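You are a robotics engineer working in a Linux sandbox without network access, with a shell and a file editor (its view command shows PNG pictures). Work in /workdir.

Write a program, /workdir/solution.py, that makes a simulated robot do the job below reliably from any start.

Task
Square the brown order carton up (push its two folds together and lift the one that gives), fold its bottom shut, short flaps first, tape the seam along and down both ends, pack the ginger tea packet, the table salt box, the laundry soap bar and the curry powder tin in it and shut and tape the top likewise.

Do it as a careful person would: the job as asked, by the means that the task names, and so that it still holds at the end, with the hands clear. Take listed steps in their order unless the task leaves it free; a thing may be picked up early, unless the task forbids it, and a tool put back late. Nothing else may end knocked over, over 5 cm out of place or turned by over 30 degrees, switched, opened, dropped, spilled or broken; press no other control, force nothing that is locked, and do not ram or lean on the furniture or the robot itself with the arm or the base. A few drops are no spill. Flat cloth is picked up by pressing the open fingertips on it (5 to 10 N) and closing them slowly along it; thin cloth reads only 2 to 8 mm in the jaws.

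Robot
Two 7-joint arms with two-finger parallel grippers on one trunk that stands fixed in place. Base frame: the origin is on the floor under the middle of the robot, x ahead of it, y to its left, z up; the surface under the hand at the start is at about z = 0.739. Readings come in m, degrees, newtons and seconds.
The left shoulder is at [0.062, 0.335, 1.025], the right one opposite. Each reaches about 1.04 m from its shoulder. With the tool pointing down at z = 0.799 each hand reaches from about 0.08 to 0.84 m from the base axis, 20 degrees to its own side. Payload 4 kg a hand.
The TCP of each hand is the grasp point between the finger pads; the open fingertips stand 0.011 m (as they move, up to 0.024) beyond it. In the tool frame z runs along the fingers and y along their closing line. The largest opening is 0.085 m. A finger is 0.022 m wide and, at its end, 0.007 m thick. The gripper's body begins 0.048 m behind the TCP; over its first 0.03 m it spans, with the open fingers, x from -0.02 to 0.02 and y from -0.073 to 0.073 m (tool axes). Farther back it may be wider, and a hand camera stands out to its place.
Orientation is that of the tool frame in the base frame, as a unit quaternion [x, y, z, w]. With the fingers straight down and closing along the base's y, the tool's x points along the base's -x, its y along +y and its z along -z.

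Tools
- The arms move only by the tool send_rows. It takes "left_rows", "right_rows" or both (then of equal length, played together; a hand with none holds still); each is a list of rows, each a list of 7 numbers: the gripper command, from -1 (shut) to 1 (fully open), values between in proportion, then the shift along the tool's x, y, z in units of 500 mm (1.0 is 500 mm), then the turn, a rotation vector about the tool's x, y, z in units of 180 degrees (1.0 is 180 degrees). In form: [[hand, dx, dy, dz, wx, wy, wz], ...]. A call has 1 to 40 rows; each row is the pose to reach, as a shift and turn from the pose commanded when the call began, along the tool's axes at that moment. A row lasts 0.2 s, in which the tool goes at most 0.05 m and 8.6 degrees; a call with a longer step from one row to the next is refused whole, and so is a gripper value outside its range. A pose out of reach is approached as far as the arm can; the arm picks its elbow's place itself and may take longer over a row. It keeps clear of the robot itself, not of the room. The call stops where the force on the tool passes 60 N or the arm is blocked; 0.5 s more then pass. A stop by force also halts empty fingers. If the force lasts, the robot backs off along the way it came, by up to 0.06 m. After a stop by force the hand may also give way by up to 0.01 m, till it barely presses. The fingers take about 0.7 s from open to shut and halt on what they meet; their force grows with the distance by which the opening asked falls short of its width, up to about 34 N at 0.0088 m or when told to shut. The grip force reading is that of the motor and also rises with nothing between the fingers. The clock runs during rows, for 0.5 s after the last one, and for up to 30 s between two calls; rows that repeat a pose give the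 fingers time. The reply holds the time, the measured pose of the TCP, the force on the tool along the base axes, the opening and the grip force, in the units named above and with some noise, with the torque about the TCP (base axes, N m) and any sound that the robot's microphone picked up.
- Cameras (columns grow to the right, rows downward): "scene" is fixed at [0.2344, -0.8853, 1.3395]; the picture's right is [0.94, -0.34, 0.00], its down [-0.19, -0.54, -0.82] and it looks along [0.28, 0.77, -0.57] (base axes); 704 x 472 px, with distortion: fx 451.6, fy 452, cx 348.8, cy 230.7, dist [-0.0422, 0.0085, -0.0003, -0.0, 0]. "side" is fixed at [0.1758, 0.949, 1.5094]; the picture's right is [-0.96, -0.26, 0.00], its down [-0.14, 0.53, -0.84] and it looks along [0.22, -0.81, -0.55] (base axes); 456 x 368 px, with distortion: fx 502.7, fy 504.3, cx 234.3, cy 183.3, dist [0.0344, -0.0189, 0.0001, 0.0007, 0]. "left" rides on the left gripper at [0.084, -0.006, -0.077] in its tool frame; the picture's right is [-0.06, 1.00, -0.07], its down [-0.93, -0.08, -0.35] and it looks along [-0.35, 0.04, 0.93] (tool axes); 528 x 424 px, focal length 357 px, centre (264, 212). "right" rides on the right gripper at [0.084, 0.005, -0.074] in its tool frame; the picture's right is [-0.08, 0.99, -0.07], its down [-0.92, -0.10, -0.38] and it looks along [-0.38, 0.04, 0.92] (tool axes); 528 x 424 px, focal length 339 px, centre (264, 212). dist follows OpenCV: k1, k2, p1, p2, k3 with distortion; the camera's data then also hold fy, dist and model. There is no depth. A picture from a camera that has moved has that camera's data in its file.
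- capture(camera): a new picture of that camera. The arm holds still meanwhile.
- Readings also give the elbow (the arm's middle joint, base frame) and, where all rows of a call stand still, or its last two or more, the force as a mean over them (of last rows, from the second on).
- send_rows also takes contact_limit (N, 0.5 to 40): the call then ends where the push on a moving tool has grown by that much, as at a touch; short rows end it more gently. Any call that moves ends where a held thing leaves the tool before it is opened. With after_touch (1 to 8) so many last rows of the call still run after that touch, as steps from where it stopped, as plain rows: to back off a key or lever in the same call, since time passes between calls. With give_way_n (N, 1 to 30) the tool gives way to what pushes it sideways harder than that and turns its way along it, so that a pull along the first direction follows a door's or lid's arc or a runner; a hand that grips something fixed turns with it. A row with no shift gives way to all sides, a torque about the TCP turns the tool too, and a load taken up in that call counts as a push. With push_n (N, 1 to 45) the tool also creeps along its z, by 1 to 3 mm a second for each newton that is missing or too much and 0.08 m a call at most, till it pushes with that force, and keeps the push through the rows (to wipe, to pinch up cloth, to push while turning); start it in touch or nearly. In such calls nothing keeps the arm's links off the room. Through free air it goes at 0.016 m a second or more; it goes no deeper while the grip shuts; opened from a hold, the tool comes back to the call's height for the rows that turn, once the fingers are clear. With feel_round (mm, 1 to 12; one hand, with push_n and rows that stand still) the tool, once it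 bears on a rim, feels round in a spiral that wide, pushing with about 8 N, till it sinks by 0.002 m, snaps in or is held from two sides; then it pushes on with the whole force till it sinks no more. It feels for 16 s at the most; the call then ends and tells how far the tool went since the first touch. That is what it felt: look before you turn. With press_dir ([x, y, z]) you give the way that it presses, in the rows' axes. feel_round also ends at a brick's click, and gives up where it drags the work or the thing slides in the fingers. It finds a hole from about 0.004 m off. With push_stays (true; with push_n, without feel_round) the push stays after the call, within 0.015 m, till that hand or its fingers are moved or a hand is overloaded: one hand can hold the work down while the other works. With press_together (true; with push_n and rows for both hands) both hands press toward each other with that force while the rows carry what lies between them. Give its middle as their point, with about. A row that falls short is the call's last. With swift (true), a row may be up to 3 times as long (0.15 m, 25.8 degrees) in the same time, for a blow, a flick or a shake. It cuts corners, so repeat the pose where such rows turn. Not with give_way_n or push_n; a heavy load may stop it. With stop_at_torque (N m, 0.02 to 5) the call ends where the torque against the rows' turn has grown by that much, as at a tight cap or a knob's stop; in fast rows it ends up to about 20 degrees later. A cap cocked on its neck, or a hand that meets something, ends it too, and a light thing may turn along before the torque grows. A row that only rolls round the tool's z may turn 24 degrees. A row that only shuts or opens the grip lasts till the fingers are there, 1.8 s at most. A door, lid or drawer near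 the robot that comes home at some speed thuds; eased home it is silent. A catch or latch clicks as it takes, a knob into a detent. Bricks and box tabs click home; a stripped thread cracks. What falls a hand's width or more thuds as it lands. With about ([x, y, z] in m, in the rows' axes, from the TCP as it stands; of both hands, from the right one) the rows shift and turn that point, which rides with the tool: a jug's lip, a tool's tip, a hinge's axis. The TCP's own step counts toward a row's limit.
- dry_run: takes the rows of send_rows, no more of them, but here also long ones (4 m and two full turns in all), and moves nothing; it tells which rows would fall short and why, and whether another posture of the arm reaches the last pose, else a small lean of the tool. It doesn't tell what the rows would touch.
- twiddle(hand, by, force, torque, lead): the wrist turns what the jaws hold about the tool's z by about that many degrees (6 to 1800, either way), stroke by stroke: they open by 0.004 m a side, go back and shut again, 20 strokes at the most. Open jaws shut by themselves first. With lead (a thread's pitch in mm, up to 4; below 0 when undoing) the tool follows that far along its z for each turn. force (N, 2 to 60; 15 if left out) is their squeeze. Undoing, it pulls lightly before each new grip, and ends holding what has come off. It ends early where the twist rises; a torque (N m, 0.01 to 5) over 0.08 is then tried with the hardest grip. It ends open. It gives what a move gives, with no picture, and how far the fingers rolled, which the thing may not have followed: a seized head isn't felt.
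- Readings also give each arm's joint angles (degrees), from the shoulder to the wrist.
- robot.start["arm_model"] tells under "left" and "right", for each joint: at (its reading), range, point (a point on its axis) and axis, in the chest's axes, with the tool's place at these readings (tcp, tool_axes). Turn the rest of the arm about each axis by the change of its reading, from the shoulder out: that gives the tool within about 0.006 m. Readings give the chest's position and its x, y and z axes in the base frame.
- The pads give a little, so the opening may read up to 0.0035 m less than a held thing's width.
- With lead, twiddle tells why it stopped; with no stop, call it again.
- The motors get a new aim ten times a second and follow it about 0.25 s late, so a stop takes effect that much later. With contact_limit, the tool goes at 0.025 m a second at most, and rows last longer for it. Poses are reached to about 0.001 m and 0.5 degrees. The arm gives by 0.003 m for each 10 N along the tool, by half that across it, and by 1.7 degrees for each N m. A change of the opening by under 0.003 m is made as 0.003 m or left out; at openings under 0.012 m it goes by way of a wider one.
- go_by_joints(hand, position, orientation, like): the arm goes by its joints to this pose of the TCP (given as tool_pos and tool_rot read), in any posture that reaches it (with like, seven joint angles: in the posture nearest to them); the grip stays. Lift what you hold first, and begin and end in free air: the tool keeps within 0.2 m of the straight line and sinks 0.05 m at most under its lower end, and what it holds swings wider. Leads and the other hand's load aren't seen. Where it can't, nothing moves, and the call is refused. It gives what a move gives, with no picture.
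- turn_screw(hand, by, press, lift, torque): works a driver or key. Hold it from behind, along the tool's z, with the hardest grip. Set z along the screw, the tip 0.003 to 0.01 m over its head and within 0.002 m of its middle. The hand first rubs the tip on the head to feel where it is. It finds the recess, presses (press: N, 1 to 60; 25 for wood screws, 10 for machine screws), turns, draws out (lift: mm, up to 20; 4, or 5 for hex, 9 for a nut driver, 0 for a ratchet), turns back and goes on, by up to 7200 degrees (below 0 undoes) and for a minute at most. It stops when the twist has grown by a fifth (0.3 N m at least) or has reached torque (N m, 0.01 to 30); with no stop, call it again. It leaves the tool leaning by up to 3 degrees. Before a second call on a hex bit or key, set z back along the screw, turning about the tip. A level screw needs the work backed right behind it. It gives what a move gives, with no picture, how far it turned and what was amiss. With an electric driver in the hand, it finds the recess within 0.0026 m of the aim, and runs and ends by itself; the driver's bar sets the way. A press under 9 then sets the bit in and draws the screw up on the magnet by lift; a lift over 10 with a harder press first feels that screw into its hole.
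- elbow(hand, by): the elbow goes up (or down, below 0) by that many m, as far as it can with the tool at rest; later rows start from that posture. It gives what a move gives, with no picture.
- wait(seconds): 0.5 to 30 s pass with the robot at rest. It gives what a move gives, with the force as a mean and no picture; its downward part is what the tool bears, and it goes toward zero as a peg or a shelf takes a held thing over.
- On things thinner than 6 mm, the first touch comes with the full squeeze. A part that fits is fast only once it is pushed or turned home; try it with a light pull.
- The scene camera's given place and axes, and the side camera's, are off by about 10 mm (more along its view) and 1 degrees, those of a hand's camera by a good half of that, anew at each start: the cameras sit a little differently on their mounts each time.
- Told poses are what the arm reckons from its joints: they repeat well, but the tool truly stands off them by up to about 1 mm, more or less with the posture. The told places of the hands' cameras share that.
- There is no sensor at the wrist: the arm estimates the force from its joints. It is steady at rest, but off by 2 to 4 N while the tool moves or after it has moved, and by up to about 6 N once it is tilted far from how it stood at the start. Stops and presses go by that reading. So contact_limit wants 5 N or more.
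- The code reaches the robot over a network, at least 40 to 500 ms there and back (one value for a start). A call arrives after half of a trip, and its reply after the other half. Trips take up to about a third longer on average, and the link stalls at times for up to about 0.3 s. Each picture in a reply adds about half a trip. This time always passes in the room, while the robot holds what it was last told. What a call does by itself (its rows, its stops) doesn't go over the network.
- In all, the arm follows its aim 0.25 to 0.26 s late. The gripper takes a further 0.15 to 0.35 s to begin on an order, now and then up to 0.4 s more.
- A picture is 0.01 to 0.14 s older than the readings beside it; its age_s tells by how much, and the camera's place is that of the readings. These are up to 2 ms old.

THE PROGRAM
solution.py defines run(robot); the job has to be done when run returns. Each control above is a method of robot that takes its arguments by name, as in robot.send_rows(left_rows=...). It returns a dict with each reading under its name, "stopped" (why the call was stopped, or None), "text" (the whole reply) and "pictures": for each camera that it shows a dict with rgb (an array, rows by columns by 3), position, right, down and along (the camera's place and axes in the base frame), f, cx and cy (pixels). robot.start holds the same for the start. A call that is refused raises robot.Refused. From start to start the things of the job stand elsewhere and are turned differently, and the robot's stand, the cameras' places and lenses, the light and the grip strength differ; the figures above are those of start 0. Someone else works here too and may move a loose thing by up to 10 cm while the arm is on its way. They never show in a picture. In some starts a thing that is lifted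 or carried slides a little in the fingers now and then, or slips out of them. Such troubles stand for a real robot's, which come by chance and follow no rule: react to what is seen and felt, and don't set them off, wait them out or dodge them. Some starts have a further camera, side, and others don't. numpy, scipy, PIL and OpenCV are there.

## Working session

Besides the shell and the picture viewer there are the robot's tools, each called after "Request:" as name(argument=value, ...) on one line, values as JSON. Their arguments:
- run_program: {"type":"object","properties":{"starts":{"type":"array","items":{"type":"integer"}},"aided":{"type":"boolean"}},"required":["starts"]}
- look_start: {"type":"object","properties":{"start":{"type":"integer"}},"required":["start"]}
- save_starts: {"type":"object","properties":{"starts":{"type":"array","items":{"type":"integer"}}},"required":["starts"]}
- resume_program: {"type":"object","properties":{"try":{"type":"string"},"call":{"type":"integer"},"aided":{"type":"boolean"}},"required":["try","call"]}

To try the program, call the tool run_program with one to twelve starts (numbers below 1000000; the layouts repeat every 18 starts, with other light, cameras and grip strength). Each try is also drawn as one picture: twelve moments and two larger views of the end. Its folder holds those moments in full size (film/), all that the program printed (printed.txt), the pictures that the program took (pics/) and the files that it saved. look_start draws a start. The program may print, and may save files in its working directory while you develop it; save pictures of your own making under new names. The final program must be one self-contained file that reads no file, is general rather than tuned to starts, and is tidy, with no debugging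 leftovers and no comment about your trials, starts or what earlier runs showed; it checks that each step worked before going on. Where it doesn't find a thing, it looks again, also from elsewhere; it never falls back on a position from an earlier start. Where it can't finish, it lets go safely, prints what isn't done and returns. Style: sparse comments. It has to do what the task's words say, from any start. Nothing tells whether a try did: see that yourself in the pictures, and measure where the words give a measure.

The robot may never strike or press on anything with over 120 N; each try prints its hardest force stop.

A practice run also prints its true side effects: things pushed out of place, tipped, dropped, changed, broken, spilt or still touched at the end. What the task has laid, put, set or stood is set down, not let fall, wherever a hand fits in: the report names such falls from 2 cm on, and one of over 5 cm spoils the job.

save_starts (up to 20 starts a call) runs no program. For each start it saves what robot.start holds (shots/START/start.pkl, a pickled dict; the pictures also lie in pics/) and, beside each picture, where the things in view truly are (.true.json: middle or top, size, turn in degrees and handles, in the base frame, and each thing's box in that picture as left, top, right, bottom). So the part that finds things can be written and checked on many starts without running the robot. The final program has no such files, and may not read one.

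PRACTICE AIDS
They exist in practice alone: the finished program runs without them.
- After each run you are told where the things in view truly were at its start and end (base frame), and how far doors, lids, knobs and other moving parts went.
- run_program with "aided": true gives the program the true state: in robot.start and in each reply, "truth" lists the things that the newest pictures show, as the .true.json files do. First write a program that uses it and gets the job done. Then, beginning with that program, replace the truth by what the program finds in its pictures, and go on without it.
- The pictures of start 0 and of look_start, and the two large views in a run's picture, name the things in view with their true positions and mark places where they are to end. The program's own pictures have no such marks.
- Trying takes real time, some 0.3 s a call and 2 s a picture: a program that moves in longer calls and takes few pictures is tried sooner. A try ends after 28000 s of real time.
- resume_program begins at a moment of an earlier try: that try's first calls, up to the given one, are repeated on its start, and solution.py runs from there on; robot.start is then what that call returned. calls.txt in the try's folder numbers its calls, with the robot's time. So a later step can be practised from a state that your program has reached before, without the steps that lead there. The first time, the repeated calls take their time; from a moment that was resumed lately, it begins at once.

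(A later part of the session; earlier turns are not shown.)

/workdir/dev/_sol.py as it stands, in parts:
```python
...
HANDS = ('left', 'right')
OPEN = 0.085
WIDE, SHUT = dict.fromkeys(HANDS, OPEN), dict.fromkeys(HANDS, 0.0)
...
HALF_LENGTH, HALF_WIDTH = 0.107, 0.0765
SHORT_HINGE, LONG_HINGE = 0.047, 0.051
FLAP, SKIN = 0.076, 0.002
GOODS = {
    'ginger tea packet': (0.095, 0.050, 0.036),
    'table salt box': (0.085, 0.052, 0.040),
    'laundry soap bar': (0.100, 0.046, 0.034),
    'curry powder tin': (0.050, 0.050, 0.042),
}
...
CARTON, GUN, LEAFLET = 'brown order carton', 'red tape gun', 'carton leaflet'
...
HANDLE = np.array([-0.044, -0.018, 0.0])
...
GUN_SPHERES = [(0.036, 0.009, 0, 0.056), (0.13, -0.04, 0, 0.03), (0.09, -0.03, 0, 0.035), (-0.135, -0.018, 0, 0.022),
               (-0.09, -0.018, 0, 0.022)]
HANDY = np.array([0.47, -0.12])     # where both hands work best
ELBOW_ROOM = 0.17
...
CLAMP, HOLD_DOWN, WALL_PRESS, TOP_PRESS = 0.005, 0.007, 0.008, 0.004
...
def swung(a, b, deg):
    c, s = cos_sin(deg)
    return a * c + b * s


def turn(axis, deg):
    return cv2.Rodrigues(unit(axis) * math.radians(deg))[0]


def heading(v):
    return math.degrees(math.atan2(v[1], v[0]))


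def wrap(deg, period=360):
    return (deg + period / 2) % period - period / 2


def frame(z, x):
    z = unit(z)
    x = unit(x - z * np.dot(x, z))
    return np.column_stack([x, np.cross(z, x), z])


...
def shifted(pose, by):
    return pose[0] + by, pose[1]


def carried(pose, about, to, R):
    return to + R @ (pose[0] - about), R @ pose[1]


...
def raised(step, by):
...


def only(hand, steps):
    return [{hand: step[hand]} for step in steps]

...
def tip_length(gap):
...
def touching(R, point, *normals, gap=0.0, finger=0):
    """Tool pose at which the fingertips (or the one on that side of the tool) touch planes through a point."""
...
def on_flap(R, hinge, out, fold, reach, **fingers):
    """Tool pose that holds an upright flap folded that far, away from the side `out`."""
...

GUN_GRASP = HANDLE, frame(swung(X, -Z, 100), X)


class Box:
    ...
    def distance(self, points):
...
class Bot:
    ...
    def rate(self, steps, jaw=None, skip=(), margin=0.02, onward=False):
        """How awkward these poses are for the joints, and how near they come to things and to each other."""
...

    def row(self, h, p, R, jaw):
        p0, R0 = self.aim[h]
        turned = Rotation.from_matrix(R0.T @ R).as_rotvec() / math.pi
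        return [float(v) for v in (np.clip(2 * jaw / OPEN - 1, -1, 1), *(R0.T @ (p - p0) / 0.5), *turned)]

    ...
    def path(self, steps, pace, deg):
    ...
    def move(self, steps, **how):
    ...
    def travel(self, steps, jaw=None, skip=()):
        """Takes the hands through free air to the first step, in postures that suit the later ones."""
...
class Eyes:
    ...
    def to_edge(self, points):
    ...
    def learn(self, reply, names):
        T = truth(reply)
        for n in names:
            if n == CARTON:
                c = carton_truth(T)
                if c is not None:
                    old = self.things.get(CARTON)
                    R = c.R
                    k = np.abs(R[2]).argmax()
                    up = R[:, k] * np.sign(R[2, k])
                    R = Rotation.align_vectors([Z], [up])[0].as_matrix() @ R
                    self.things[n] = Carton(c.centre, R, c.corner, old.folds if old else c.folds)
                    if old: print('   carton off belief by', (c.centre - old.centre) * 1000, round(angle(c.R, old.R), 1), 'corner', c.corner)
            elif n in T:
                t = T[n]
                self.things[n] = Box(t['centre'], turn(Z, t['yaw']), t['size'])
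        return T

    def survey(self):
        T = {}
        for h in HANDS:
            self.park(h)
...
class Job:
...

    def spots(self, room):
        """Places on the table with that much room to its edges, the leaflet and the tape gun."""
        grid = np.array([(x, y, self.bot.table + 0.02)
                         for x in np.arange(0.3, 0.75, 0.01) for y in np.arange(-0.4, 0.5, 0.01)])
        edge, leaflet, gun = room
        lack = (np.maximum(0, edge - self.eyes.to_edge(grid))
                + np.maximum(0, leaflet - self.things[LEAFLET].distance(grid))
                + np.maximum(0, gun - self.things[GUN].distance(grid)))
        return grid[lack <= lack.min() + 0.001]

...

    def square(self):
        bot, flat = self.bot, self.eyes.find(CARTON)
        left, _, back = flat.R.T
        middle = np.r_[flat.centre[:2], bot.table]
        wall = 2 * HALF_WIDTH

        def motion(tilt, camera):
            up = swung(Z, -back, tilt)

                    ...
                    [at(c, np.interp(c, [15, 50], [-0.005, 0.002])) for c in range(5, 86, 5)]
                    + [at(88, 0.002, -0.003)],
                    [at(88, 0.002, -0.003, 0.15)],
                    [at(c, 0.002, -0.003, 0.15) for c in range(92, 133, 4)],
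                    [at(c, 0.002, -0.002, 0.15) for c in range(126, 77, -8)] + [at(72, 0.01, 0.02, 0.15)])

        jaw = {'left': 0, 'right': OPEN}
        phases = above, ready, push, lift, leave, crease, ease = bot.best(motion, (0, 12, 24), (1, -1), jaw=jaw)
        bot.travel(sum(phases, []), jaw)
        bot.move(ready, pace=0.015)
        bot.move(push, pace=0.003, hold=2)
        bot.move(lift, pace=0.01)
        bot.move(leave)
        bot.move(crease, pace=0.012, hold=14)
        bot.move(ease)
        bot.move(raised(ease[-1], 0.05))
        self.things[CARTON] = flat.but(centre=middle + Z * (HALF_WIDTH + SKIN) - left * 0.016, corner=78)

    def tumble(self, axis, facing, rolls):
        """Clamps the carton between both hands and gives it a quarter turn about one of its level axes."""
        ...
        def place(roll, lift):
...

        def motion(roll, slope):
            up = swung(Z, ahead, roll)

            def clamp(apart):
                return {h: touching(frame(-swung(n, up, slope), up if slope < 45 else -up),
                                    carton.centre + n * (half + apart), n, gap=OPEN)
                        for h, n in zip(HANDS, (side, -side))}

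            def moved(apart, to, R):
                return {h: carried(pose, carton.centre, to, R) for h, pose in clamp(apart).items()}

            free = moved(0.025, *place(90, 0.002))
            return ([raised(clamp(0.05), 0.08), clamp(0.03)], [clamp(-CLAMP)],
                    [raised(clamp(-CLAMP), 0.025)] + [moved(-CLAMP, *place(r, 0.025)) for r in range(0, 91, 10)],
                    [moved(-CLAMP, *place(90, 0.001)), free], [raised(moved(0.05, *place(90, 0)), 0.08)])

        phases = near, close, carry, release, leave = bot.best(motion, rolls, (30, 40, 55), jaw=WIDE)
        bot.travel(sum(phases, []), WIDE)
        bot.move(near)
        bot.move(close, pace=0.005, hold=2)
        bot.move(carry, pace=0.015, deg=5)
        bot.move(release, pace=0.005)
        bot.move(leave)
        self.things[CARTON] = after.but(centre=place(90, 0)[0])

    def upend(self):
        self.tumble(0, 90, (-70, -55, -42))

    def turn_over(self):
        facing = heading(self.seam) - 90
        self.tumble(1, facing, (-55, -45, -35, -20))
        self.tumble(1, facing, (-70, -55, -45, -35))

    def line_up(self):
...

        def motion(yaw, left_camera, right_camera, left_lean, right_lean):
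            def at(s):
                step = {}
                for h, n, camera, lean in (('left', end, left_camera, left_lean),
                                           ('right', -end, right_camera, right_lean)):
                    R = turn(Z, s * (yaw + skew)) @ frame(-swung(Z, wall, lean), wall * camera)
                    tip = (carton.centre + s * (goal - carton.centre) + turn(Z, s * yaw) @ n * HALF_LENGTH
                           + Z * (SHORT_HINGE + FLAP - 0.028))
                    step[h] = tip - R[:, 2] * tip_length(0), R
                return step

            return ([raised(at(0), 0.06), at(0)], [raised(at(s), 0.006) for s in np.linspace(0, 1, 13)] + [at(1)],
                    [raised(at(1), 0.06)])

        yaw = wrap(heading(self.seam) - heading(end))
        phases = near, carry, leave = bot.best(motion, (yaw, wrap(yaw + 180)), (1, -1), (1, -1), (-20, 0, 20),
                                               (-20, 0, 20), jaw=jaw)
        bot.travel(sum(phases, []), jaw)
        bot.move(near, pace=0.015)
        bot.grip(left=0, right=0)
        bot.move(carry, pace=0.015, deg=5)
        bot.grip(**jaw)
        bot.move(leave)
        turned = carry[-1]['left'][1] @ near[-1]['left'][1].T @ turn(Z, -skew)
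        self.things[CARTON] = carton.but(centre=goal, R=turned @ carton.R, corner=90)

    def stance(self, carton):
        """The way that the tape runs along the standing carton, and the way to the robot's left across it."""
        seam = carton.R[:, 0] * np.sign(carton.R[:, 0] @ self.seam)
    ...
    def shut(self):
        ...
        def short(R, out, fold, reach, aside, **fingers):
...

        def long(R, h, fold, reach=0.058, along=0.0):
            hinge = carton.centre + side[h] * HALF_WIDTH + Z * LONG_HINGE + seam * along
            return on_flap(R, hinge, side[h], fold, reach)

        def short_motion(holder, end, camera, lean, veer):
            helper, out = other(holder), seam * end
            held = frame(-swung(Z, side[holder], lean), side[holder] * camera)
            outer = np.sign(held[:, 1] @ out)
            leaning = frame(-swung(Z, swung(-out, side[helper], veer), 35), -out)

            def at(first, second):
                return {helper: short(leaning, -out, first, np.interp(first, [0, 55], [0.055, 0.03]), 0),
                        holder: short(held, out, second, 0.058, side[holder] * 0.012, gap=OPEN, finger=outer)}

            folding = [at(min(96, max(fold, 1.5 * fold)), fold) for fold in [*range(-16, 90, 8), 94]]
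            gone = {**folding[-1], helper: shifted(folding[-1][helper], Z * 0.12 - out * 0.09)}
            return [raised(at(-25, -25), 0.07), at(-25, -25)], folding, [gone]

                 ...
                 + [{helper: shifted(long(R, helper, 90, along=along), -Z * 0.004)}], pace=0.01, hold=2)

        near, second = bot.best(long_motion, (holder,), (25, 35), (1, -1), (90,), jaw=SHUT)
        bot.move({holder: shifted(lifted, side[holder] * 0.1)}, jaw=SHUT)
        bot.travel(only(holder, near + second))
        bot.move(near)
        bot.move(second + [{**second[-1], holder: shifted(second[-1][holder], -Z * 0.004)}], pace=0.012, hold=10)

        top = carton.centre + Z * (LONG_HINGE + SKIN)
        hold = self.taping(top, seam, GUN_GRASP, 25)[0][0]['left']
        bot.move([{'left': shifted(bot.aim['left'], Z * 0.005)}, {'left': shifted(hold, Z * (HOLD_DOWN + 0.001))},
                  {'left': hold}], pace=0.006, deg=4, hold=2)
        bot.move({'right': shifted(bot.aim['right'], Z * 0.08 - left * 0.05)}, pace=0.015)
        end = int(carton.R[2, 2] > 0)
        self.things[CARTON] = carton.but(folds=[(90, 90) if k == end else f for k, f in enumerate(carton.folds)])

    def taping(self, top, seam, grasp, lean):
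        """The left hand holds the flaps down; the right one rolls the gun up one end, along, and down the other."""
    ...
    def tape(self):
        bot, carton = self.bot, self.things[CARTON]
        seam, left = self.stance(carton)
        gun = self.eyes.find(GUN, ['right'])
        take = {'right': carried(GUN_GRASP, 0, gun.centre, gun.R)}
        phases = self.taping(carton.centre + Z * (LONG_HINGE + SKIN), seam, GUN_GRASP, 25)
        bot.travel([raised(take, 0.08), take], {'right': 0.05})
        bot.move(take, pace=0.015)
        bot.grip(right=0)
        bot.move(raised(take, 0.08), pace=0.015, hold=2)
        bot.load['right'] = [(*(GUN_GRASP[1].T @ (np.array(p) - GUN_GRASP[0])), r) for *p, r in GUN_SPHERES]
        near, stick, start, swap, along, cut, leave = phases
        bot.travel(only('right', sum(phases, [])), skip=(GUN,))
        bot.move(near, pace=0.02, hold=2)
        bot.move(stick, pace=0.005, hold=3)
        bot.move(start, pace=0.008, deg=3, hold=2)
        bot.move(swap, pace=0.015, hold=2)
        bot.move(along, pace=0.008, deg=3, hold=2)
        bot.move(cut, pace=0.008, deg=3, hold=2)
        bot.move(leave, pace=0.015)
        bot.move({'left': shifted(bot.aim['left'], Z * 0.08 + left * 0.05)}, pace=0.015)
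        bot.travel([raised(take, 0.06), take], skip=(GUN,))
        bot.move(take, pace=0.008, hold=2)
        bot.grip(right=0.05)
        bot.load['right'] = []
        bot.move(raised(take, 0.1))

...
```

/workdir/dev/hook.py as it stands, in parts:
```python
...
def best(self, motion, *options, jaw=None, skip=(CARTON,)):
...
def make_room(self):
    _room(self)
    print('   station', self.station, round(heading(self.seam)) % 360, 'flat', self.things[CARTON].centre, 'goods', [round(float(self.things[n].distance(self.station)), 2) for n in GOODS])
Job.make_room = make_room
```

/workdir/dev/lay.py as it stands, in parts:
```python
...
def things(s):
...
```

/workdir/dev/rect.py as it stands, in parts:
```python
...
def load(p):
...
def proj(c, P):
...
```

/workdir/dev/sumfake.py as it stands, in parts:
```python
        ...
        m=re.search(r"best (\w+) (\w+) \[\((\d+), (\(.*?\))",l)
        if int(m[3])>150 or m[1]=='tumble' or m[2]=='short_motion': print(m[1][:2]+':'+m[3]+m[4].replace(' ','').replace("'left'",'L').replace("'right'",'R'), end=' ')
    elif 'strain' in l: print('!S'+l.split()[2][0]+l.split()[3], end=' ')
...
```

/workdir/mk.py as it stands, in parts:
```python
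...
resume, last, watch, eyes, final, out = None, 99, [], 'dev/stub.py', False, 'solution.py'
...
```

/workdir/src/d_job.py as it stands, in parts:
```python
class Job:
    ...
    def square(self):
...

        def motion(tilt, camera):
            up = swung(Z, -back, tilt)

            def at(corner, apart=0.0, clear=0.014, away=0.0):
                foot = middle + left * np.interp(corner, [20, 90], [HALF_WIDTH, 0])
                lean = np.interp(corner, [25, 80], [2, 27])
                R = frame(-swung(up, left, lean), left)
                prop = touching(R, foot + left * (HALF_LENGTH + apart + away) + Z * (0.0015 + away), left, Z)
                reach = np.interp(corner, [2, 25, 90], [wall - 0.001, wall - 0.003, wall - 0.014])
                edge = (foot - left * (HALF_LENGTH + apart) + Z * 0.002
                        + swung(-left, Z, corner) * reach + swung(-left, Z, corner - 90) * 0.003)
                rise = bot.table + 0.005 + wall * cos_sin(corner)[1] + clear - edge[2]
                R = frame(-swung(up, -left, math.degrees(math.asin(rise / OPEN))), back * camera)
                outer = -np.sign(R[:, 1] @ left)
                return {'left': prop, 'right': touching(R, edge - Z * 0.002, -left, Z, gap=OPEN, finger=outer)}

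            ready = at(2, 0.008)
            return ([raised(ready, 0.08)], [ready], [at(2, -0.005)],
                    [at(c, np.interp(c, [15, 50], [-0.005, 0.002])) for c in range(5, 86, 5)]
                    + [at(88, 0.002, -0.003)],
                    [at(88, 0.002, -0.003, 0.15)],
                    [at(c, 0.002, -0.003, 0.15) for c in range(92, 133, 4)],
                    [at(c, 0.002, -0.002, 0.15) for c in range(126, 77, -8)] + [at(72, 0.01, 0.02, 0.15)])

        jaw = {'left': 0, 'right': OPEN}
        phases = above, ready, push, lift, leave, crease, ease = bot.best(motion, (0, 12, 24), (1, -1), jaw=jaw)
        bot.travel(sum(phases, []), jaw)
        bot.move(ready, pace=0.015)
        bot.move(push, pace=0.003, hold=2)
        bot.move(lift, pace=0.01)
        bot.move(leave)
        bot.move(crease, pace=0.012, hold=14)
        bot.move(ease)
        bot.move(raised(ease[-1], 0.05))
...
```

```bash
cd /workdir && python3 - <<'E'
p='/workdir/src/b_bot.py'
s=open(p).read()
s=s.replace('''    def row(self''','''    def each(self, motion, *options, **rating):
        """The same for two hands that keep apart anyway, each choosing for itself."""
        left, right = (self.best(motion, [h], *options, **rating) for h in HANDS)
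        return [[{**a, **b} for a, b in zip(*phase)] for phase in zip(left, right)]

    def row(self''')
open(p,'w').write(s)

p='/workdir/src/a_geo.py'
s=open(p).read()
s=s.replace('''GUN_GRASP = HANDLE, frame(swung(X, -Z, 100), X)
''','''def gun_grasp(slope):
    """Pose of the tool in the gun's axes, and the gun's spheres in the tool's."""
    R = frame(swung(X, -Z, slope), X)
    return (HANDLE, R), [(*(R.T @ (np.array(p) - HANDLE)), radius) for *p, radius in GUN_SPHERES]
''')
open(p,'w').write(s)

p='/workdir/src/d_job.py'
s=open(p).read()
old=s[s.index('        def motion(roll, slope):'):s.index('        bot.travel(sum(phases, []), WIDE)')]
s=s.replace(old,'''        def motion(h, roll, slope):
            n, up = side * bot.arm[h].side, swung(Z, ahead, roll)

            def clamp(apart, to=carton.centre, R=np.eye(3)):
                pose = touching(frame(-swung(n, up, slope), -up), carton.centre + n * (half + apart), n, gap=OPEN)
                return {h: carried(pose, carton.centre, to, R)}

            return ([raised(clamp(0.04), 0.06), clamp(0.03)], [clamp(-CLAMP)],
                    [raised(clamp(-CLAMP), 0.025)] + [clamp(-CLAMP, *place(r, 0.025)) for r in range(0, 91, 10)],
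                    [clamp(apart, *place(90, 0.001)) for apart in (-CLAMP, 0.02)], [clamp(0.045, *place(90, 0.06))])

        phases = near, close, carry, release, leave = bot.each(motion, rolls, (15, 25, 40, 55), jaw=WIDE)
''')
s=s.replace("self.tumble(0, 90, (-70, -55, -42))","self.tumble(0, 90, range(-70, 1, 10))")
s=s.replace('''        facing = heading(self.seam) - 90
        self.tumble(1, facing, (-55, -45, -35, -20))
        self.tumble(1, facing, (-70, -55, -45, -35))''','''        self.tumble(1, 90, range(-60, 1, 10))
        self.tumble(1, heading(self.seam) - 90, range(-70, -9, 10))''')
old=s[s.index('        def motion(yaw, left_camera'):s.index("        bot.travel(sum(phases, []), jaw)\n        bot.move(near, pace=0.015)")]
s=s.replace(old,'''        yaw = wrap(heading(self.seam) - heading(end))

        def motion(h, camera, lean):
            def at(s):
                R = turn(Z, s * (yaw + skew)) @ frame(-swung(Z, wall, lean), wall * camera)
                out = turn(Z, s * yaw) @ end * bot.arm[h].side
                tip = carton.centre + s * (goal - carton.centre) + out * HALF_LENGTH + Z * (SHORT_HINGE + FLAP - 0.028)
                return {h: (tip - R[:, 2] * tip_length(0), R)}

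            return ([raised(at(0), 0.06), at(0)], [raised(at(s), 0.006) for s in np.linspace(0, 1, 13)] + [at(1)],
                    [raised(at(1), 0.06)])

        phases = near, carry, leave = bot.each(motion, (1, -1), (-30, -15, 0), jaw=jaw)
''')
old=s[s.index('    def spots('):s.index('    def square(')]
s=s.replace(old,'''    def spots(self, edge, leaflet, gun):
        """Places on the table, and how much each lacks of that room to its edges, the leaflet and the tape gun."""
        grid = np.array([(x, y, self.bot.table + 0.02)
                         for x in np.arange(0.3, 0.75, 0.01) for y in np.arange(-0.4, 0.5, 0.01)])
        return grid, (np.maximum(0, edge - self.eyes.to_edge(grid))
                      + np.maximum(0, leaflet - self.things[LEAFLET].distance(grid))
                      + np.maximum(0, gun - self.things[GUN].distance(grid)))

    def make_room(self):
        bot = self.bot
        spots, lack = self.spots(0.145, 0.21, 0.18)
        crowd = sum(self.things[name].distance(spots) < ELBOW_ROOM for name in GOODS)
        off = np.linalg.norm(spots[:, :2] - HANDY, axis=1) / 0.1
        self.station = spots[(off ** 3 + crowd + (lack / 0.005) ** 2).argmin()]
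        tops = [np.r_[self.station[:2], bot.table + height] for height in (0.105, 0.18)]
        gun = self.things[GUN]

        def strain(choice):
            seam, slope = choice
            grasp = gun_grasp(slope)[0]
            return (sum(bot.rate(sum(self.taping(top, seam, grasp, 25), []), SHUT, (CARTON, *GOODS)) for top in tops)
                    + bot.rate({'right': carried(grasp, 0, gun.centre, gun.R)}, SHUT, (GUN, CARTON)))

        seams = [swung(X, Y, deg) for deg in range(170, 226, 5)]
        self.seam, self.slope = min(itertools.product(seams, (100, 90, 80, 70)), key=strain)
        self.cost = strain((self.seam, self.slope))

''')
old=s[s.index('        def short_motion('):s.index('        top = carton.centre + Z * (LONG_HINGE + SKIN)')]
s=s.replace(old,'''        def short_motion(camera, lean, veer):
            spanning = frame(-swung(Z, -left, lean), -left * camera)
            outer = -np.sign(spanning[:, 1] @ seam)
            leaning = frame(-swung(Z, swung(seam, left, veer), 35), seam)

            def at(near, far):
                return {'left': short(leaning, seam, near, np.interp(near, [0, 55], [0.055, 0.03]), 0),
                        'right': short(spanning, -seam, far, 0.058, -left * 0.012, gap=OPEN, finger=outer)}

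            folding = [at(min(96, max(fold, 1.5 * fold)), fold) for fold in [*range(-16, 90, 8), 94]]
            gone = {**folding[-1], 'left': shifted(folding[-1]['left'], Z * 0.12 + seam * 0.09)}
            return [raised(at(-25, -25), 0.07), at(-25, -25)], folding, [gone]

        def long_motion(h, lean, camera):
            R = frame(-swung(Z, side[h], lean), side[h] * camera)
            start = shifted(long(R, h, 0), side[h] * 0.085 - Z * 0.012)
            phases = ([shifted(start, Z * 0.06), start], [long(R, h, fold) for fold in range(0, 61, 10)],
                      [long(R, h, fold) for fold in (70, 80, 90)] + [shifted(long(R, h, 90), -Z * 0.004)])
            return [[{**bot.aim, h: pose} for pose in phase] for phase in phases]

        jaw = {'left': 0, 'right': OPEN}
        phases = near, folding, gone = bot.best(short_motion, (1, -1), (0, 8), (0, 25), jaw=jaw)
        bot.travel(sum(phases, []), jaw)
        bot.move(near)
        bot.move(folding, pace=0.012, hold=10)
        bot.move(gone)

        near, most, rest = (only('left', phase) for phase in bot.best(long_motion, ['left'], (35, 45), (1, -1)))
        bot.travel(near + most)
        bot.move(near)
        bot.move(most, pace=0.012)
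        bot.move({'right': shifted(bot.aim['right'], Z * 0.11)}, pace=0.015)
        bot.move(rest, pace=0.01, hold=2)

        near, most, rest = (only('right', phase)
                            for phase in bot.best(long_motion, ['right'], (25, 35), (1, -1), jaw=SHUT))
        bot.travel(near + most, SHUT)
        bot.move(near)
        bot.move(most + rest, pace=0.012, hold=10)

''')
s=s.replace('''        def long(R, h, fold, reach=0.058, along=0.0):
            hinge = carton.centre + side[h] * HALF_WIDTH + Z * LONG_HINGE + seam * along
            return on_flap(R, hinge, side[h], fold, reach)''','''        def long(R, h, fold):
            hinge = carton.centre + side[h] * HALF_WIDTH + Z * LONG_HINGE
            return on_flap(R, hinge, side[h], fold, 0.055)''')
s=s.replace("hold = self.taping(top, seam, GUN_GRASP, 25)","hold = self.taping(top, seam, gun_grasp(90)[0], 25)")
s=s.replace("        take = {'right': carried(GUN_GRASP,","        grasp, spheres = gun_grasp(self.slope)\n        take = {'right': carried(grasp,")
s=s.replace("seam, GUN_GRASP, 25)","seam, grasp, 25)")
s=s.replace("[(*(GUN_GRASP[1].T @ (np.array(p) - GUN_GRASP[0])), r) for *p, r in GUN_SPHERES]","spheres")
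open(p,'w').write(s)

p='/workdir/dev/stub.py'
s=open(p).read()
s=s.replace('''t['size'])
''','''t['size'])
                if n == LEAFLET:
                    back = turn(Z, t['yaw'])[:, 1]
                    back = back * np.sign(back[0])
                    self.things[n] = Box(np.array(t['centre']) - back * 0.02, frame(swung(Z, back, 27), back), (0.02, 0.42, 0.3))
''')
open(p,'w').write(s)
E
sed -i "s/round(heading(self.seam)) % 360,/round(heading(self.seam)) % 360, self.slope, round(self.cost),/" dev/hook.py
sed -i "s/or m\[1\]=='tumble' or m\[2\]=='short_motion'//" dev/sumfake.py
./mk.py -l 8 -o dev/_sol.py && python3 dev/fake.py $(seq 0 17) | python3 dev/sumfake.py
```

```text
0 [ 0.48  -0.21   0.759] 190 100 37 flat [ 0.459 -0.33   0.744] goods [0.28, 0.4, 0.17, 0.43]
    tu:226(R,-50,55) li:221(L,-1,0) !Wr2803 tu:299(L,-40,55) 
1 [ 0.41  -0.12   0.759] 215 70 124 flat [ 0.37  -0.193  0.745] goods [0.19, 0.32, 0.21, 0.38]
    sq:1401(0,1) !Sr1395 !Sr1397 !Sr1379 tu:210(R,0,40) !Wl1102 sh:5454(1,8,25) !Wl1224 sh:392(L,35,1) !Wr1258 tu:214(L,0,55) tu:2152(L,-30,55) tu:1059(R,-70,25) !Sl437 !Sl437 !Sl3657 
2 [ 0.55  -0.14   0.769] 185 100 21 flat [ 0.556 -0.155  0.755] goods [0.18, 0.32, 0.31, 0.18]
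    sq:2819(0,1) !Sl1465 !Sl5372 !Sl5372 tu:160(R,-30,25) !Wr3789 tu:310(L,-70,40) 
3 [ 0.55  -0.2    0.754] 180 100 28 flat [ 0.556 -0.316  0.74 ] goods [0.14, 0.17, 0.37, 0.24]
    tu:158(R,-60,55) li:1624(L,1,0) !Sl1642 !Sl1642 !Wr4781 tu:933(L,-50,55) 
4 [ 0.5   -0.21   0.756] 190 90 36 flat [ 0.48  -0.299  0.742] goods [0.17, 0.21, 0.12, 0.2]
    sq:674(12,1) !Sr675 !Sr672 !Sr448 li:1201(L,1,0) !Sl1214 !Sl1214 !Wr3158 tu:176(L,-40,55) 
5 [ 0.39 -0.18  0.75] 215 70 92 flat [ 0.372 -0.213  0.736] goods [0.38, 0.2, 0.18, 0.25]
    sq:597(0,1) !Wl15492 sh:52240(1,8,25) !Wl6994 sh:309(L,35,1) !Wl3118 !Wr1070 !Wr927 tu:2926(L,0,40) !Wl1852 !Sl1695 !Sl2369 !Sl2369 tu:1250(L,-40,55) !Wl906 !Sl722 !Sl1009 !Sl925 
6 [ 0.46  -0.12   0.763] 205 80 124 flat [ 0.413 -0.122  0.749] goods [0.3, 0.22, 0.24, 0.33]
    tu:682(R,-20,40) sh:169(L,45,1) !Wr959 !Wr1312 tu:179(L,-20,55) tu:324(L,-20,55) tu:1090(R,-50,40) !Sr442 !Sr612 !Sr612 
7 [ 0.55  -0.12   0.764] 185 90 313 flat [ 0.712 -0.267  0.75 ] goods [0.19, 0.06, 0.28, 0.08]
    tu:255(R,-50,55) !Sr549 !Wr3554 !Sr717 !Sr717 tu:1341(L,-70,40) 
8 [ 0.5   -0.21   0.765] 190 90 37 flat [ 0.502 -0.264  0.751] goods [0.17, 0.31, 0.2, 0.39]
    tu:264(R,-50,55) !Wr999 li:2287(L,1,0) !Sl2284 !Sl2284 !Wr2830 tu:152(L,-40,55) 
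9 [ 0.48  -0.19   0.758] 190 100 40 flat [ 0.479 -0.32   0.744] goods [0.17, 0.19, 0.11, 0.28]
    tu:179(R,-50,40) !Wr3423 tu:379(L,-40,55) 
10 [ 0.55  -0.2    0.752] 180 100 28 flat [ 0.553 -0.267  0.738] goods [0.2, 0.17, 0.32, 0.24]
    sq:500(0,1) li:1385(L,1,0) !Sl1399 !Sl1399 !Wr5512 tu:344(L,-50,55) 
11 [ 0.49  -0.19   0.768] 190 100 41 flat [ 0.482 -0.283  0.754] goods [0.17, 0.35, 0.22, 0.2]
    tu:247(R,-50,55) !Wr2424 tu:456(L,-40,55) 
12 [ 0.47  -0.12   0.751] 205 80 104 flat [ 0.457 -0.212  0.737] goods [0.36, 0.17, 0.23, 0.32]
    tu:679(R,-30,40) !Wr1046 !Wr972 tu:163(L,-20,55) tu:674(L,-30,55) 
13 [ 0.52  -0.12   0.768] 190 100 26 flat [ 0.514 -0.102  0.754] goods [0.22, 0.39, 0.24, 0.42]
    tu:277(R,-50,55) !Wr907 !Wr3591 tu:366(R,-60,40) 
14 [ 0.49  -0.14   0.755] 195 100 52 flat [ 0.48  -0.234  0.741] goods [0.38, 0.17, 0.3, 0.19]
    sq:332(0,1) !Sl2577 !Sl2577 !Wr2978 tu:393(L,-40,55) 
15 [ 0.41  -0.18   0.759] 210 80 74 flat [ 0.347 -0.258  0.745] goods [0.18, 0.26, 0.17, 0.33]
    sq:230(0,1) !Wl1090 sh:22317(1,8,25) !Wl3137 sh:267(L,45,1) !Wl1052 !Wr2073 tu:226(L,0,55) tu:499(L,-40,55) tu:1418(R,-70,25) 
16 [ 0.55  -0.15   0.751] 185 100 28 flat [ 0.582 -0.244  0.737] goods [0.23, 0.11, 0.18, 0.22]
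    sq:4697(24,1) !Sl2753 !Sl2753 !Sl3371 !Sl6200 !Sl6200 !Wr2547 
17 [ 0.54  -0.12   0.764] 185 100 70 flat [ 0.54  -0.065  0.75 ] goods [0.36, 0.54, 0.44, 0.4]
    tu:196(R,-50,55) !Wr3524 tu:990(R,-50,55) 
```

```bash
cd /workdir && python3 - <<'E'
p='/workdir/src/d_job.py'
s=open(p).read()
s=s.replace("def motion(tilt, camera):","def motion(tilt, camera, twist):")
s=s.replace('''[25, 80], [2, 27])
                R = frame(-swung(up, left, lean), left)''','''[25, 80], [2, 33 if twist else 27])
                R = frame(-swung(up, left, lean), swung(left, back, twist))''')
s=s.replace("bot.best(motion, (0, 12, 24), (1, -1), jaw=jaw)","bot.best(motion, (-12, 0, 12, 24), (1, -1), (0, 90), jaw=jaw)")
s=s.replace("(1, -1), (-30, -15, 0), jaw=jaw)","(1, -1), range(-30, 31, 15), jaw=jaw)")
open(p,'w').write(s)
E
./mk.py -l 4 -w scene,square,tumble,line_up
```

```text
(no output)
```

Request:
run_program(starts=[0], aided=true)

```text
start 0: the program ran to its end; ended at 13 s after 6 calls; force stops 0; side effects: none; picture: runs/026_start0/film.png
truly, at the start (base frame, m): brown order carton middle [0.46, -0.254, 0.74], turned -91.0 degrees; ginger tea packet middle [0.32, 0.086, 0.757], turned -19.0 degrees; brown order carton inside top [0.416, -0.253, 0.817], turned -91.0 degrees; table salt box middle [0.578, 0.218, 0.759], turned 7.0 degrees; laundry soap bar middle [0.47, -0.008, 0.756], turned -162.0 degrees; curry powder tin middle [0.416, 0.238, 0.76], turned 12.0 degrees; brown order carton left wall middle [0.461, -0.224, 0.747], turned to 2.0 degrees (shut 90.0, open 0.0); brown order carton left top flap middle [0.546, -0.226, 0.747], turned to 0.0 degrees (shut 90.0, open 0.0); brown order carton front top flap middle [0.549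, -0.257, 0.74], turned to 0.0 degrees (shut 90.0, open 0.0); brown order carton left bottom flap middle [0.376, -0.222, 0.747], turned to 0.0 degrees (shut 90.0, open 0.0); brown order carton front bottom flap middle [0.371, -0.252, 0.74], turned to 0.0 degrees (shut 90.0, open 0.0); brown order carton back wall middle [0.456, -0.404, 0.75], turned to 178.0 degrees (shut 90.0, open 0.0); brown order carton back top flap middle [0.545, -0.407, 0.75], turned to 0.0 degrees (shut 90.0, open 0.0); brown order carton back bottom flap middle [0.367, -0.402, 0.75], turned to 0.0 degrees (shut 90.0, open 0.0); brown order carton right wall middle [0.456, -0.435, 0.743], turned to 2.0 degrees (shut 90.0, open 0.0); brown order carton right bottom flap middle [0.371, -0.432, 0.743], turned to -0.0 degrees (shut 90.0, open 0.0)
truly, at the end (base frame, m): brown order carton middle [0.46, -0.254, 0.74], turned -91.0 degrees; ginger tea packet middle [0.32, 0.086, 0.757], turned -19.0 degrees; brown order carton inside top [0.416, -0.253, 0.817], turned -91.0 degrees; table salt box middle [0.578, 0.218, 0.759], turned 7.0 degrees; laundry soap bar middle [0.47, -0.008, 0.756], turned -162.0 degrees; curry powder tin middle [0.416, 0.238, 0.76], turned 12.0 degrees
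truly, parts that move: brown order carton left wall turns from 90 (shut) to 0 (open) degrees: 2 at the start, 2 to 2 on the way, 2 at the end; brown order carton left top flap turns from 90 (shut) to 0 (open) degrees: 0 at the start, 0 to 0 on the way, 0 at the end; brown order carton front top flap turns from 90 (shut) to 0 (open) degrees: 0 at the start, 0 to 0 on the way, 0 at the end; brown order carton left bottom flap turns from 90 (shut) to 0 (open) degrees: 0 at the start, 0 to 0 on the way, 0 at the end; brown order carton front bottom flap turns from 90 (shut) to 0 (open) degrees: 0 at the start, 0 to 0 on the way, 0 at the end; brown order carton back wall turns from 90 (shut) to 0 (open) degrees: 178 at the start, 178 to 178 on the way, 178 at the end; brown order carton back top flap turns from 90 (shut) to 0 (open) degrees: 0 at the start, 0 to 0 on the way, 0 at the end; brown order carton back bottom flap turns from 90 (shut) to 0 (open) degrees: 0 at the start, 0 to 0 on the way, 0 at the end
===== 0 find the things call 0 cpu 0
1 6s survey:travel   |l F[ 0 -2  1] gap85 g0 q[ -2 -22 -16 103  -6  62   2]  
2 12s survey:travel   |r F[-1  1 -1] gap85 g0 q[-142   29 -150  104   25   65  -19]  
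3 shot scene [0.46, -0.254, 0.74] y-91.0 t0
   no carton truth ['inside']
4 shot left [0.46, -0.254, 0.74] y-91.0 t0
   no carton truth ['inside']
5 shot right [0.46, -0.254, 0.74] y-91.0 t0
   no carton truth ['inside']
Traceback (most recent call last):
  File "solution.py", line 927, in run
    step()
    ~~~~^^
  File "solution.py", line 500, in survey
    self.eyes.survey()
    ~~~~~~~~~~~~~~~~^^
  File "solution.py", line 461, in survey
    self.flat = self.things[CARTON]
                ~~~~~~~~~~~^^^^^^^^
KeyError: 'brown order carton'

6 shot scene [0.46, -0.254, 0.74] y-91.0 t0
```

```bash
cd /workdir && ls runs/026_start0 runs/026_start0/pics; python3 dev/mont.py v/a.png 3 520 runs/026_start0/pics/*[345]_*.png; python3 -c "
import pickle,glob
for f in sorted(glob.glob('runs/026_start0/**/truth*.pkl',recursive=True)): print(f, list(pickle.load(open(f,'rb'))))
import json
for f in glob.glob('shots/0/pics/*.true.json'): print(f,[t['name'][-14:] for t in json.load(open(f))['things']])
"
```

```text
runs/026_start0:
calls.txt
film
film.png
pics
printed.txt
solution.py
state_0_0.pkl
truth_003.pkl
truth_004.pkl
truth_005.pkl
truth_006.pkl

runs/026_start0/pics:
000_left.json
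000_left.png
000_right.json
000_right.png
000_scene.json
000_scene.png
000_side.json
000_side.png
005_scene.json
005_scene.png
006_left.json
006_left.png
007_right.json
007_right.png
008_scene.json
008_scene.png
runs/026_start0/truth_003.pkl ['brown order carton', 'ginger tea packet', 'brown order carton inside', 'table salt box', 'laundry soap bar', 'curry powder tin']
runs/026_start0/truth_004.pkl ['brown order carton', 'ginger tea packet', 'brown order carton inside', 'table salt box', 'laundry soap bar', 'curry powder tin']
runs/026_start0/truth_005.pkl ['brown order carton', 'ginger tea packet', 'brown order carton inside', 'table salt box', 'laundry soap bar', 'curry powder tin']
runs/026_start0/truth_006.pkl ['brown order carton', 'ginger tea packet', 'brown order carton inside', 'table salt box', 'laundry soap bar', 'curry powder tin']
shots/0/pics/000_side.true.json ['n order carton', 'ger tea packet', ' carton inside', 'table salt box', 'undry soap bar', 'rry powder tin', 'rton left wall', ' left top flap', 'front top flap', 'ft bottom flap', 'nt bottom flap', 'rton back wall', ' back top flap', 'ck bottom flap', 'ton right wall', 'ht bottom flap']
shots/0/pics/000_scene.true.json ['n order carton', 'ger tea packet', ' carton inside', 'table salt box', 'undry soap bar', 'rry powder tin', 'rton left wall', ' left top flap', 'front top flap', 'ft bottom flap', 'nt bottom flap', 'rton back wall', ' back top flap', 'ck bottom flap', 'ton right wall', 'ht bottom flap']
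shots/0/pics/000_right.true.json ['n order carton', 'ger tea packet', ' carton inside', 'table salt box', 'undry soap bar', 'rry powder tin', 'rton left wall', ' left top flap', 'front top flap', 'ft bottom flap', 'nt bottom flap', 'rton back wall', ' back top flap', 'ck bottom flap', 'ton right wall', 'ht bottom flap']
shots/0/pics/000_left.true.json ['n order carton', 'ger tea packet', ' carton inside', 'table salt box', 'undry soap bar', 'rry powder tin', 'rton left wall', ' left top flap', 'front top flap', 'ft bottom flap', 'nt bottom flap', 'rton back wall', ' back top flap', 'ck bottom flap', 'ton right wall', 'ht bottom flap']
```

View /workdir/v/a.png

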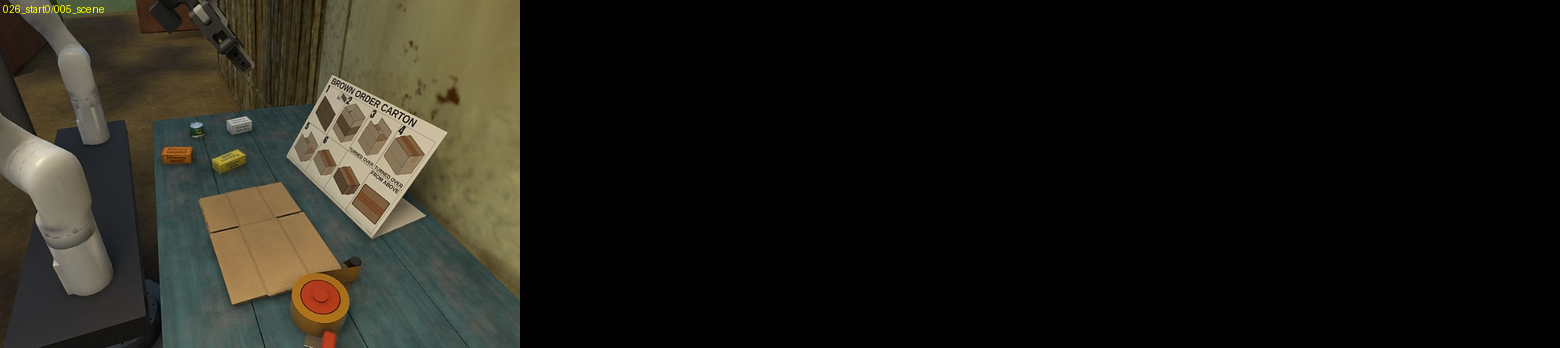

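```bash
cd /workdir && python3 dev/mont.py v/a.png 2 528 runs/026_start0/pics/00[67]_*.png; cat runs/026_start0/pics/007_right.json; python3 -c "
import json
print({k:(v if k!='things' else len(v)) for k,v in json.load(open('shots/0/pics/000_left.true.json')).items()})"
```

```text
{"position": [0.4008, -0.4272, 1.3196], "right": [-0.2736, -0.9618, 0.0006], "down": [-0.9287, 0.264, -0.2604], "along": [0.2503, -0.0718, -0.9655], "f": 339.1, "cx": 264.0, "cy": 212.0, "age_s": 0.026}{'time_s': 0.0, 'things': 16}
```

View /workdir/v/a.png

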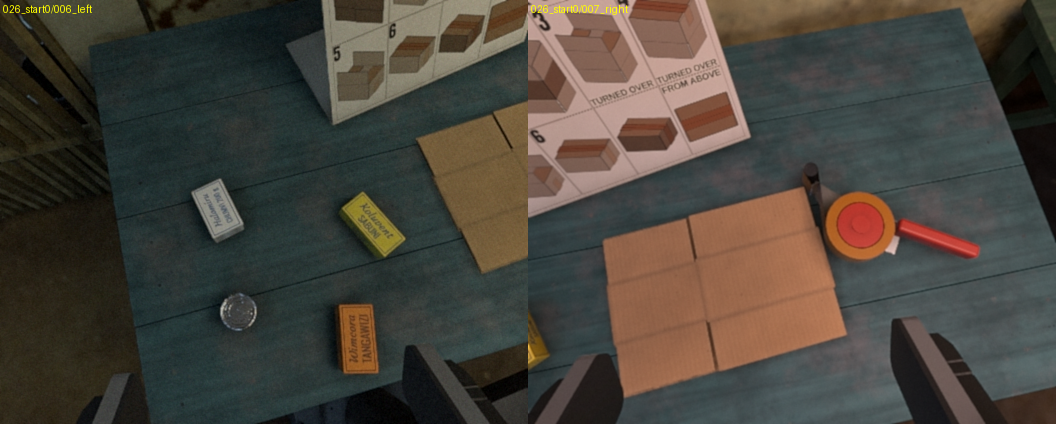

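```bash
cd /workdir
cat > /tmp/col.py <<'E'
import sys,glob,os; sys.path.insert(0,'/workdir/dev')
from lay import things; from rect import *
import collections
D=collections.defaultdict(list)
def samp(c,P):
    uv=proj(c,P); h,w=c['rgb'].shape[:2]
    ok=(uv[:,0]>2)&(uv[:,0]<w-3)&(uv[:,1]>2)&(uv[:,1]<h*0.7)&((P-c['position'])@c['along']>0)
    if ok.mean()<0.5: return None
    uv=uv[ok].round().astype(int); return np.median(c['rgb'][uv[:,1],uv[:,0]],0)
g=np.stack(np.meshgrid(np.linspace(-.4,.4,9),np.linspace(-.4,.4,9)),-1).reshape(-1,2)
f=lambda v:np.array([np.log((v[0]+8)/(v[1]+8)),np.log((v[1]+8)/(v[2]+8)),np.log(v.mean()+8)])
for d in sorted(glob.glob('/workdir/shots/*')):
    s=os.path.basename(d); T=things(s)
    for cam in ('left','right'):
        c=load(f'{d}/pics/000_{cam}')
        im=c['rgb'].astype(float)+8
        m=(np.log(im[...,1]/im[...,0])>0.15)&(im[...,2]>im[...,0]*1.1)
        tb=np.median(c['rgb'][m],0); D['table'].append(np.r_[f(tb),0,0,0,m.mean()])
        for n,t in T.items():
            if 'foot_top_z' not in t: continue
            a=np.radians(t['yaw']); ex=np.array([np.cos(a),np.sin(a),0]); ey=np.array([-ex[1],ex[0],0]); o=np.r_[t['centre'][:2],t['foot_top_z'][1]]; sx,sy=t['size'][:2]
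            if n=='brown order carton': o=o+ex*.075+ey*.05; sx,sy=.36,.15
            if 'gun' in n: o=o+ex*.036+ey*.009; sx=sy=.06
            if 'leaflet' in n: o=np.array(t['centre'])-ey*.05-[0,0,.06]; ey=ey*.45+[0,0,.89]; sy=.15
            v=samp(c,o+g[:,:1]*ex*sx+g[:,1:]*ey*sy)
            if v is not None: D[n].append(np.r_[f(v),f(v)-f(tb),0])
np.set_printoptions(precision=2,suppress=True,linewidth=200)
for n,v in D.items():
    v=np.array(v); print(n[:14].ljust(14),len(v),'mean',v.mean(0),'sd',v.std(0)[:6],'min',v.min(0)[[0,1,2,5,6]],'max',v.max(0)[[0,1,2,5]])
E
python3 /tmp/col.py; python3 dev/mont.py v/a.png 6 260 $(for s in 1 2 3 4 5 6 7 8 9 10 11 12 13 14 15 16 19 21; do echo shots/$s/pics/000_left.png shots/$s/pics/000_right.png; done)
```

```text
table          60 mean [-0.27 -0.09  4.34  0.    0.    0.    0.44] sd [0.07 0.11 0.17 0.   0.   0.  ] min [-0.44 -0.4   3.92  0.    0.12] max [-0.17  0.07  4.78  0.  ]
ginger tea pac 22 mean [0.53 0.69 4.62 0.81 0.77 0.38 0.  ] sd [0.07 0.26 0.18 0.09 0.23 0.19] min [0.38 0.2  4.22 0.01 0.  ] max [0.67 1.19 4.94 0.62]
table salt box 30 mean [0.01 0.01 5.15 0.3  0.12 0.85 0.  ] sd [0.05 0.07 0.14 0.07 0.08 0.18] min [-0.12 -0.14  4.85  0.35  0.  ] max [0.16 0.12 5.49 1.28]
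laundry soap b 32 mean [0.11 0.83 4.84 0.38 0.95 0.57 0.  ] sd [0.06 0.16 0.22 0.08 0.16 0.17] min [-0.03  0.51  4.18  0.01  0.  ] max [0.24 1.18 5.19 0.89]
curry powder t 29 mean [-0.02 -0.01  4.66  0.27  0.09  0.34  0.  ] sd [0.11 0.11 0.38 0.1  0.15 0.38] min [-0.21 -0.2   4.12 -0.42  0.  ] max [0.18 0.2  5.51 1.04]
brown order ca 27 mean [0.24 0.32 4.74 0.5  0.38 0.37 0.  ] sd [0.06 0.07 0.12 0.07 0.07 0.18] min [0.13 0.21 4.52 0.01 0.  ] max [0.38 0.48 4.99 0.77]
red tape gun   3 mean [0.79 0.09 4.81 1.07 0.16 0.27 0.  ] sd [0.08 0.09 0.19 0.13 0.09 0.05] min [ 0.7  -0.01  4.56  0.2   0.  ] max [0.9  0.21 5.   0.32]
carton leaflet 1 mean [0.26 0.1  4.5  0.43 0.15 0.04 0.  ] sd [0. 0. 0. 0. 0. 0.] min [0.26 0.1  4.5  0.04 0.  ] max [0.26 0.1  4.5  0.04]
```

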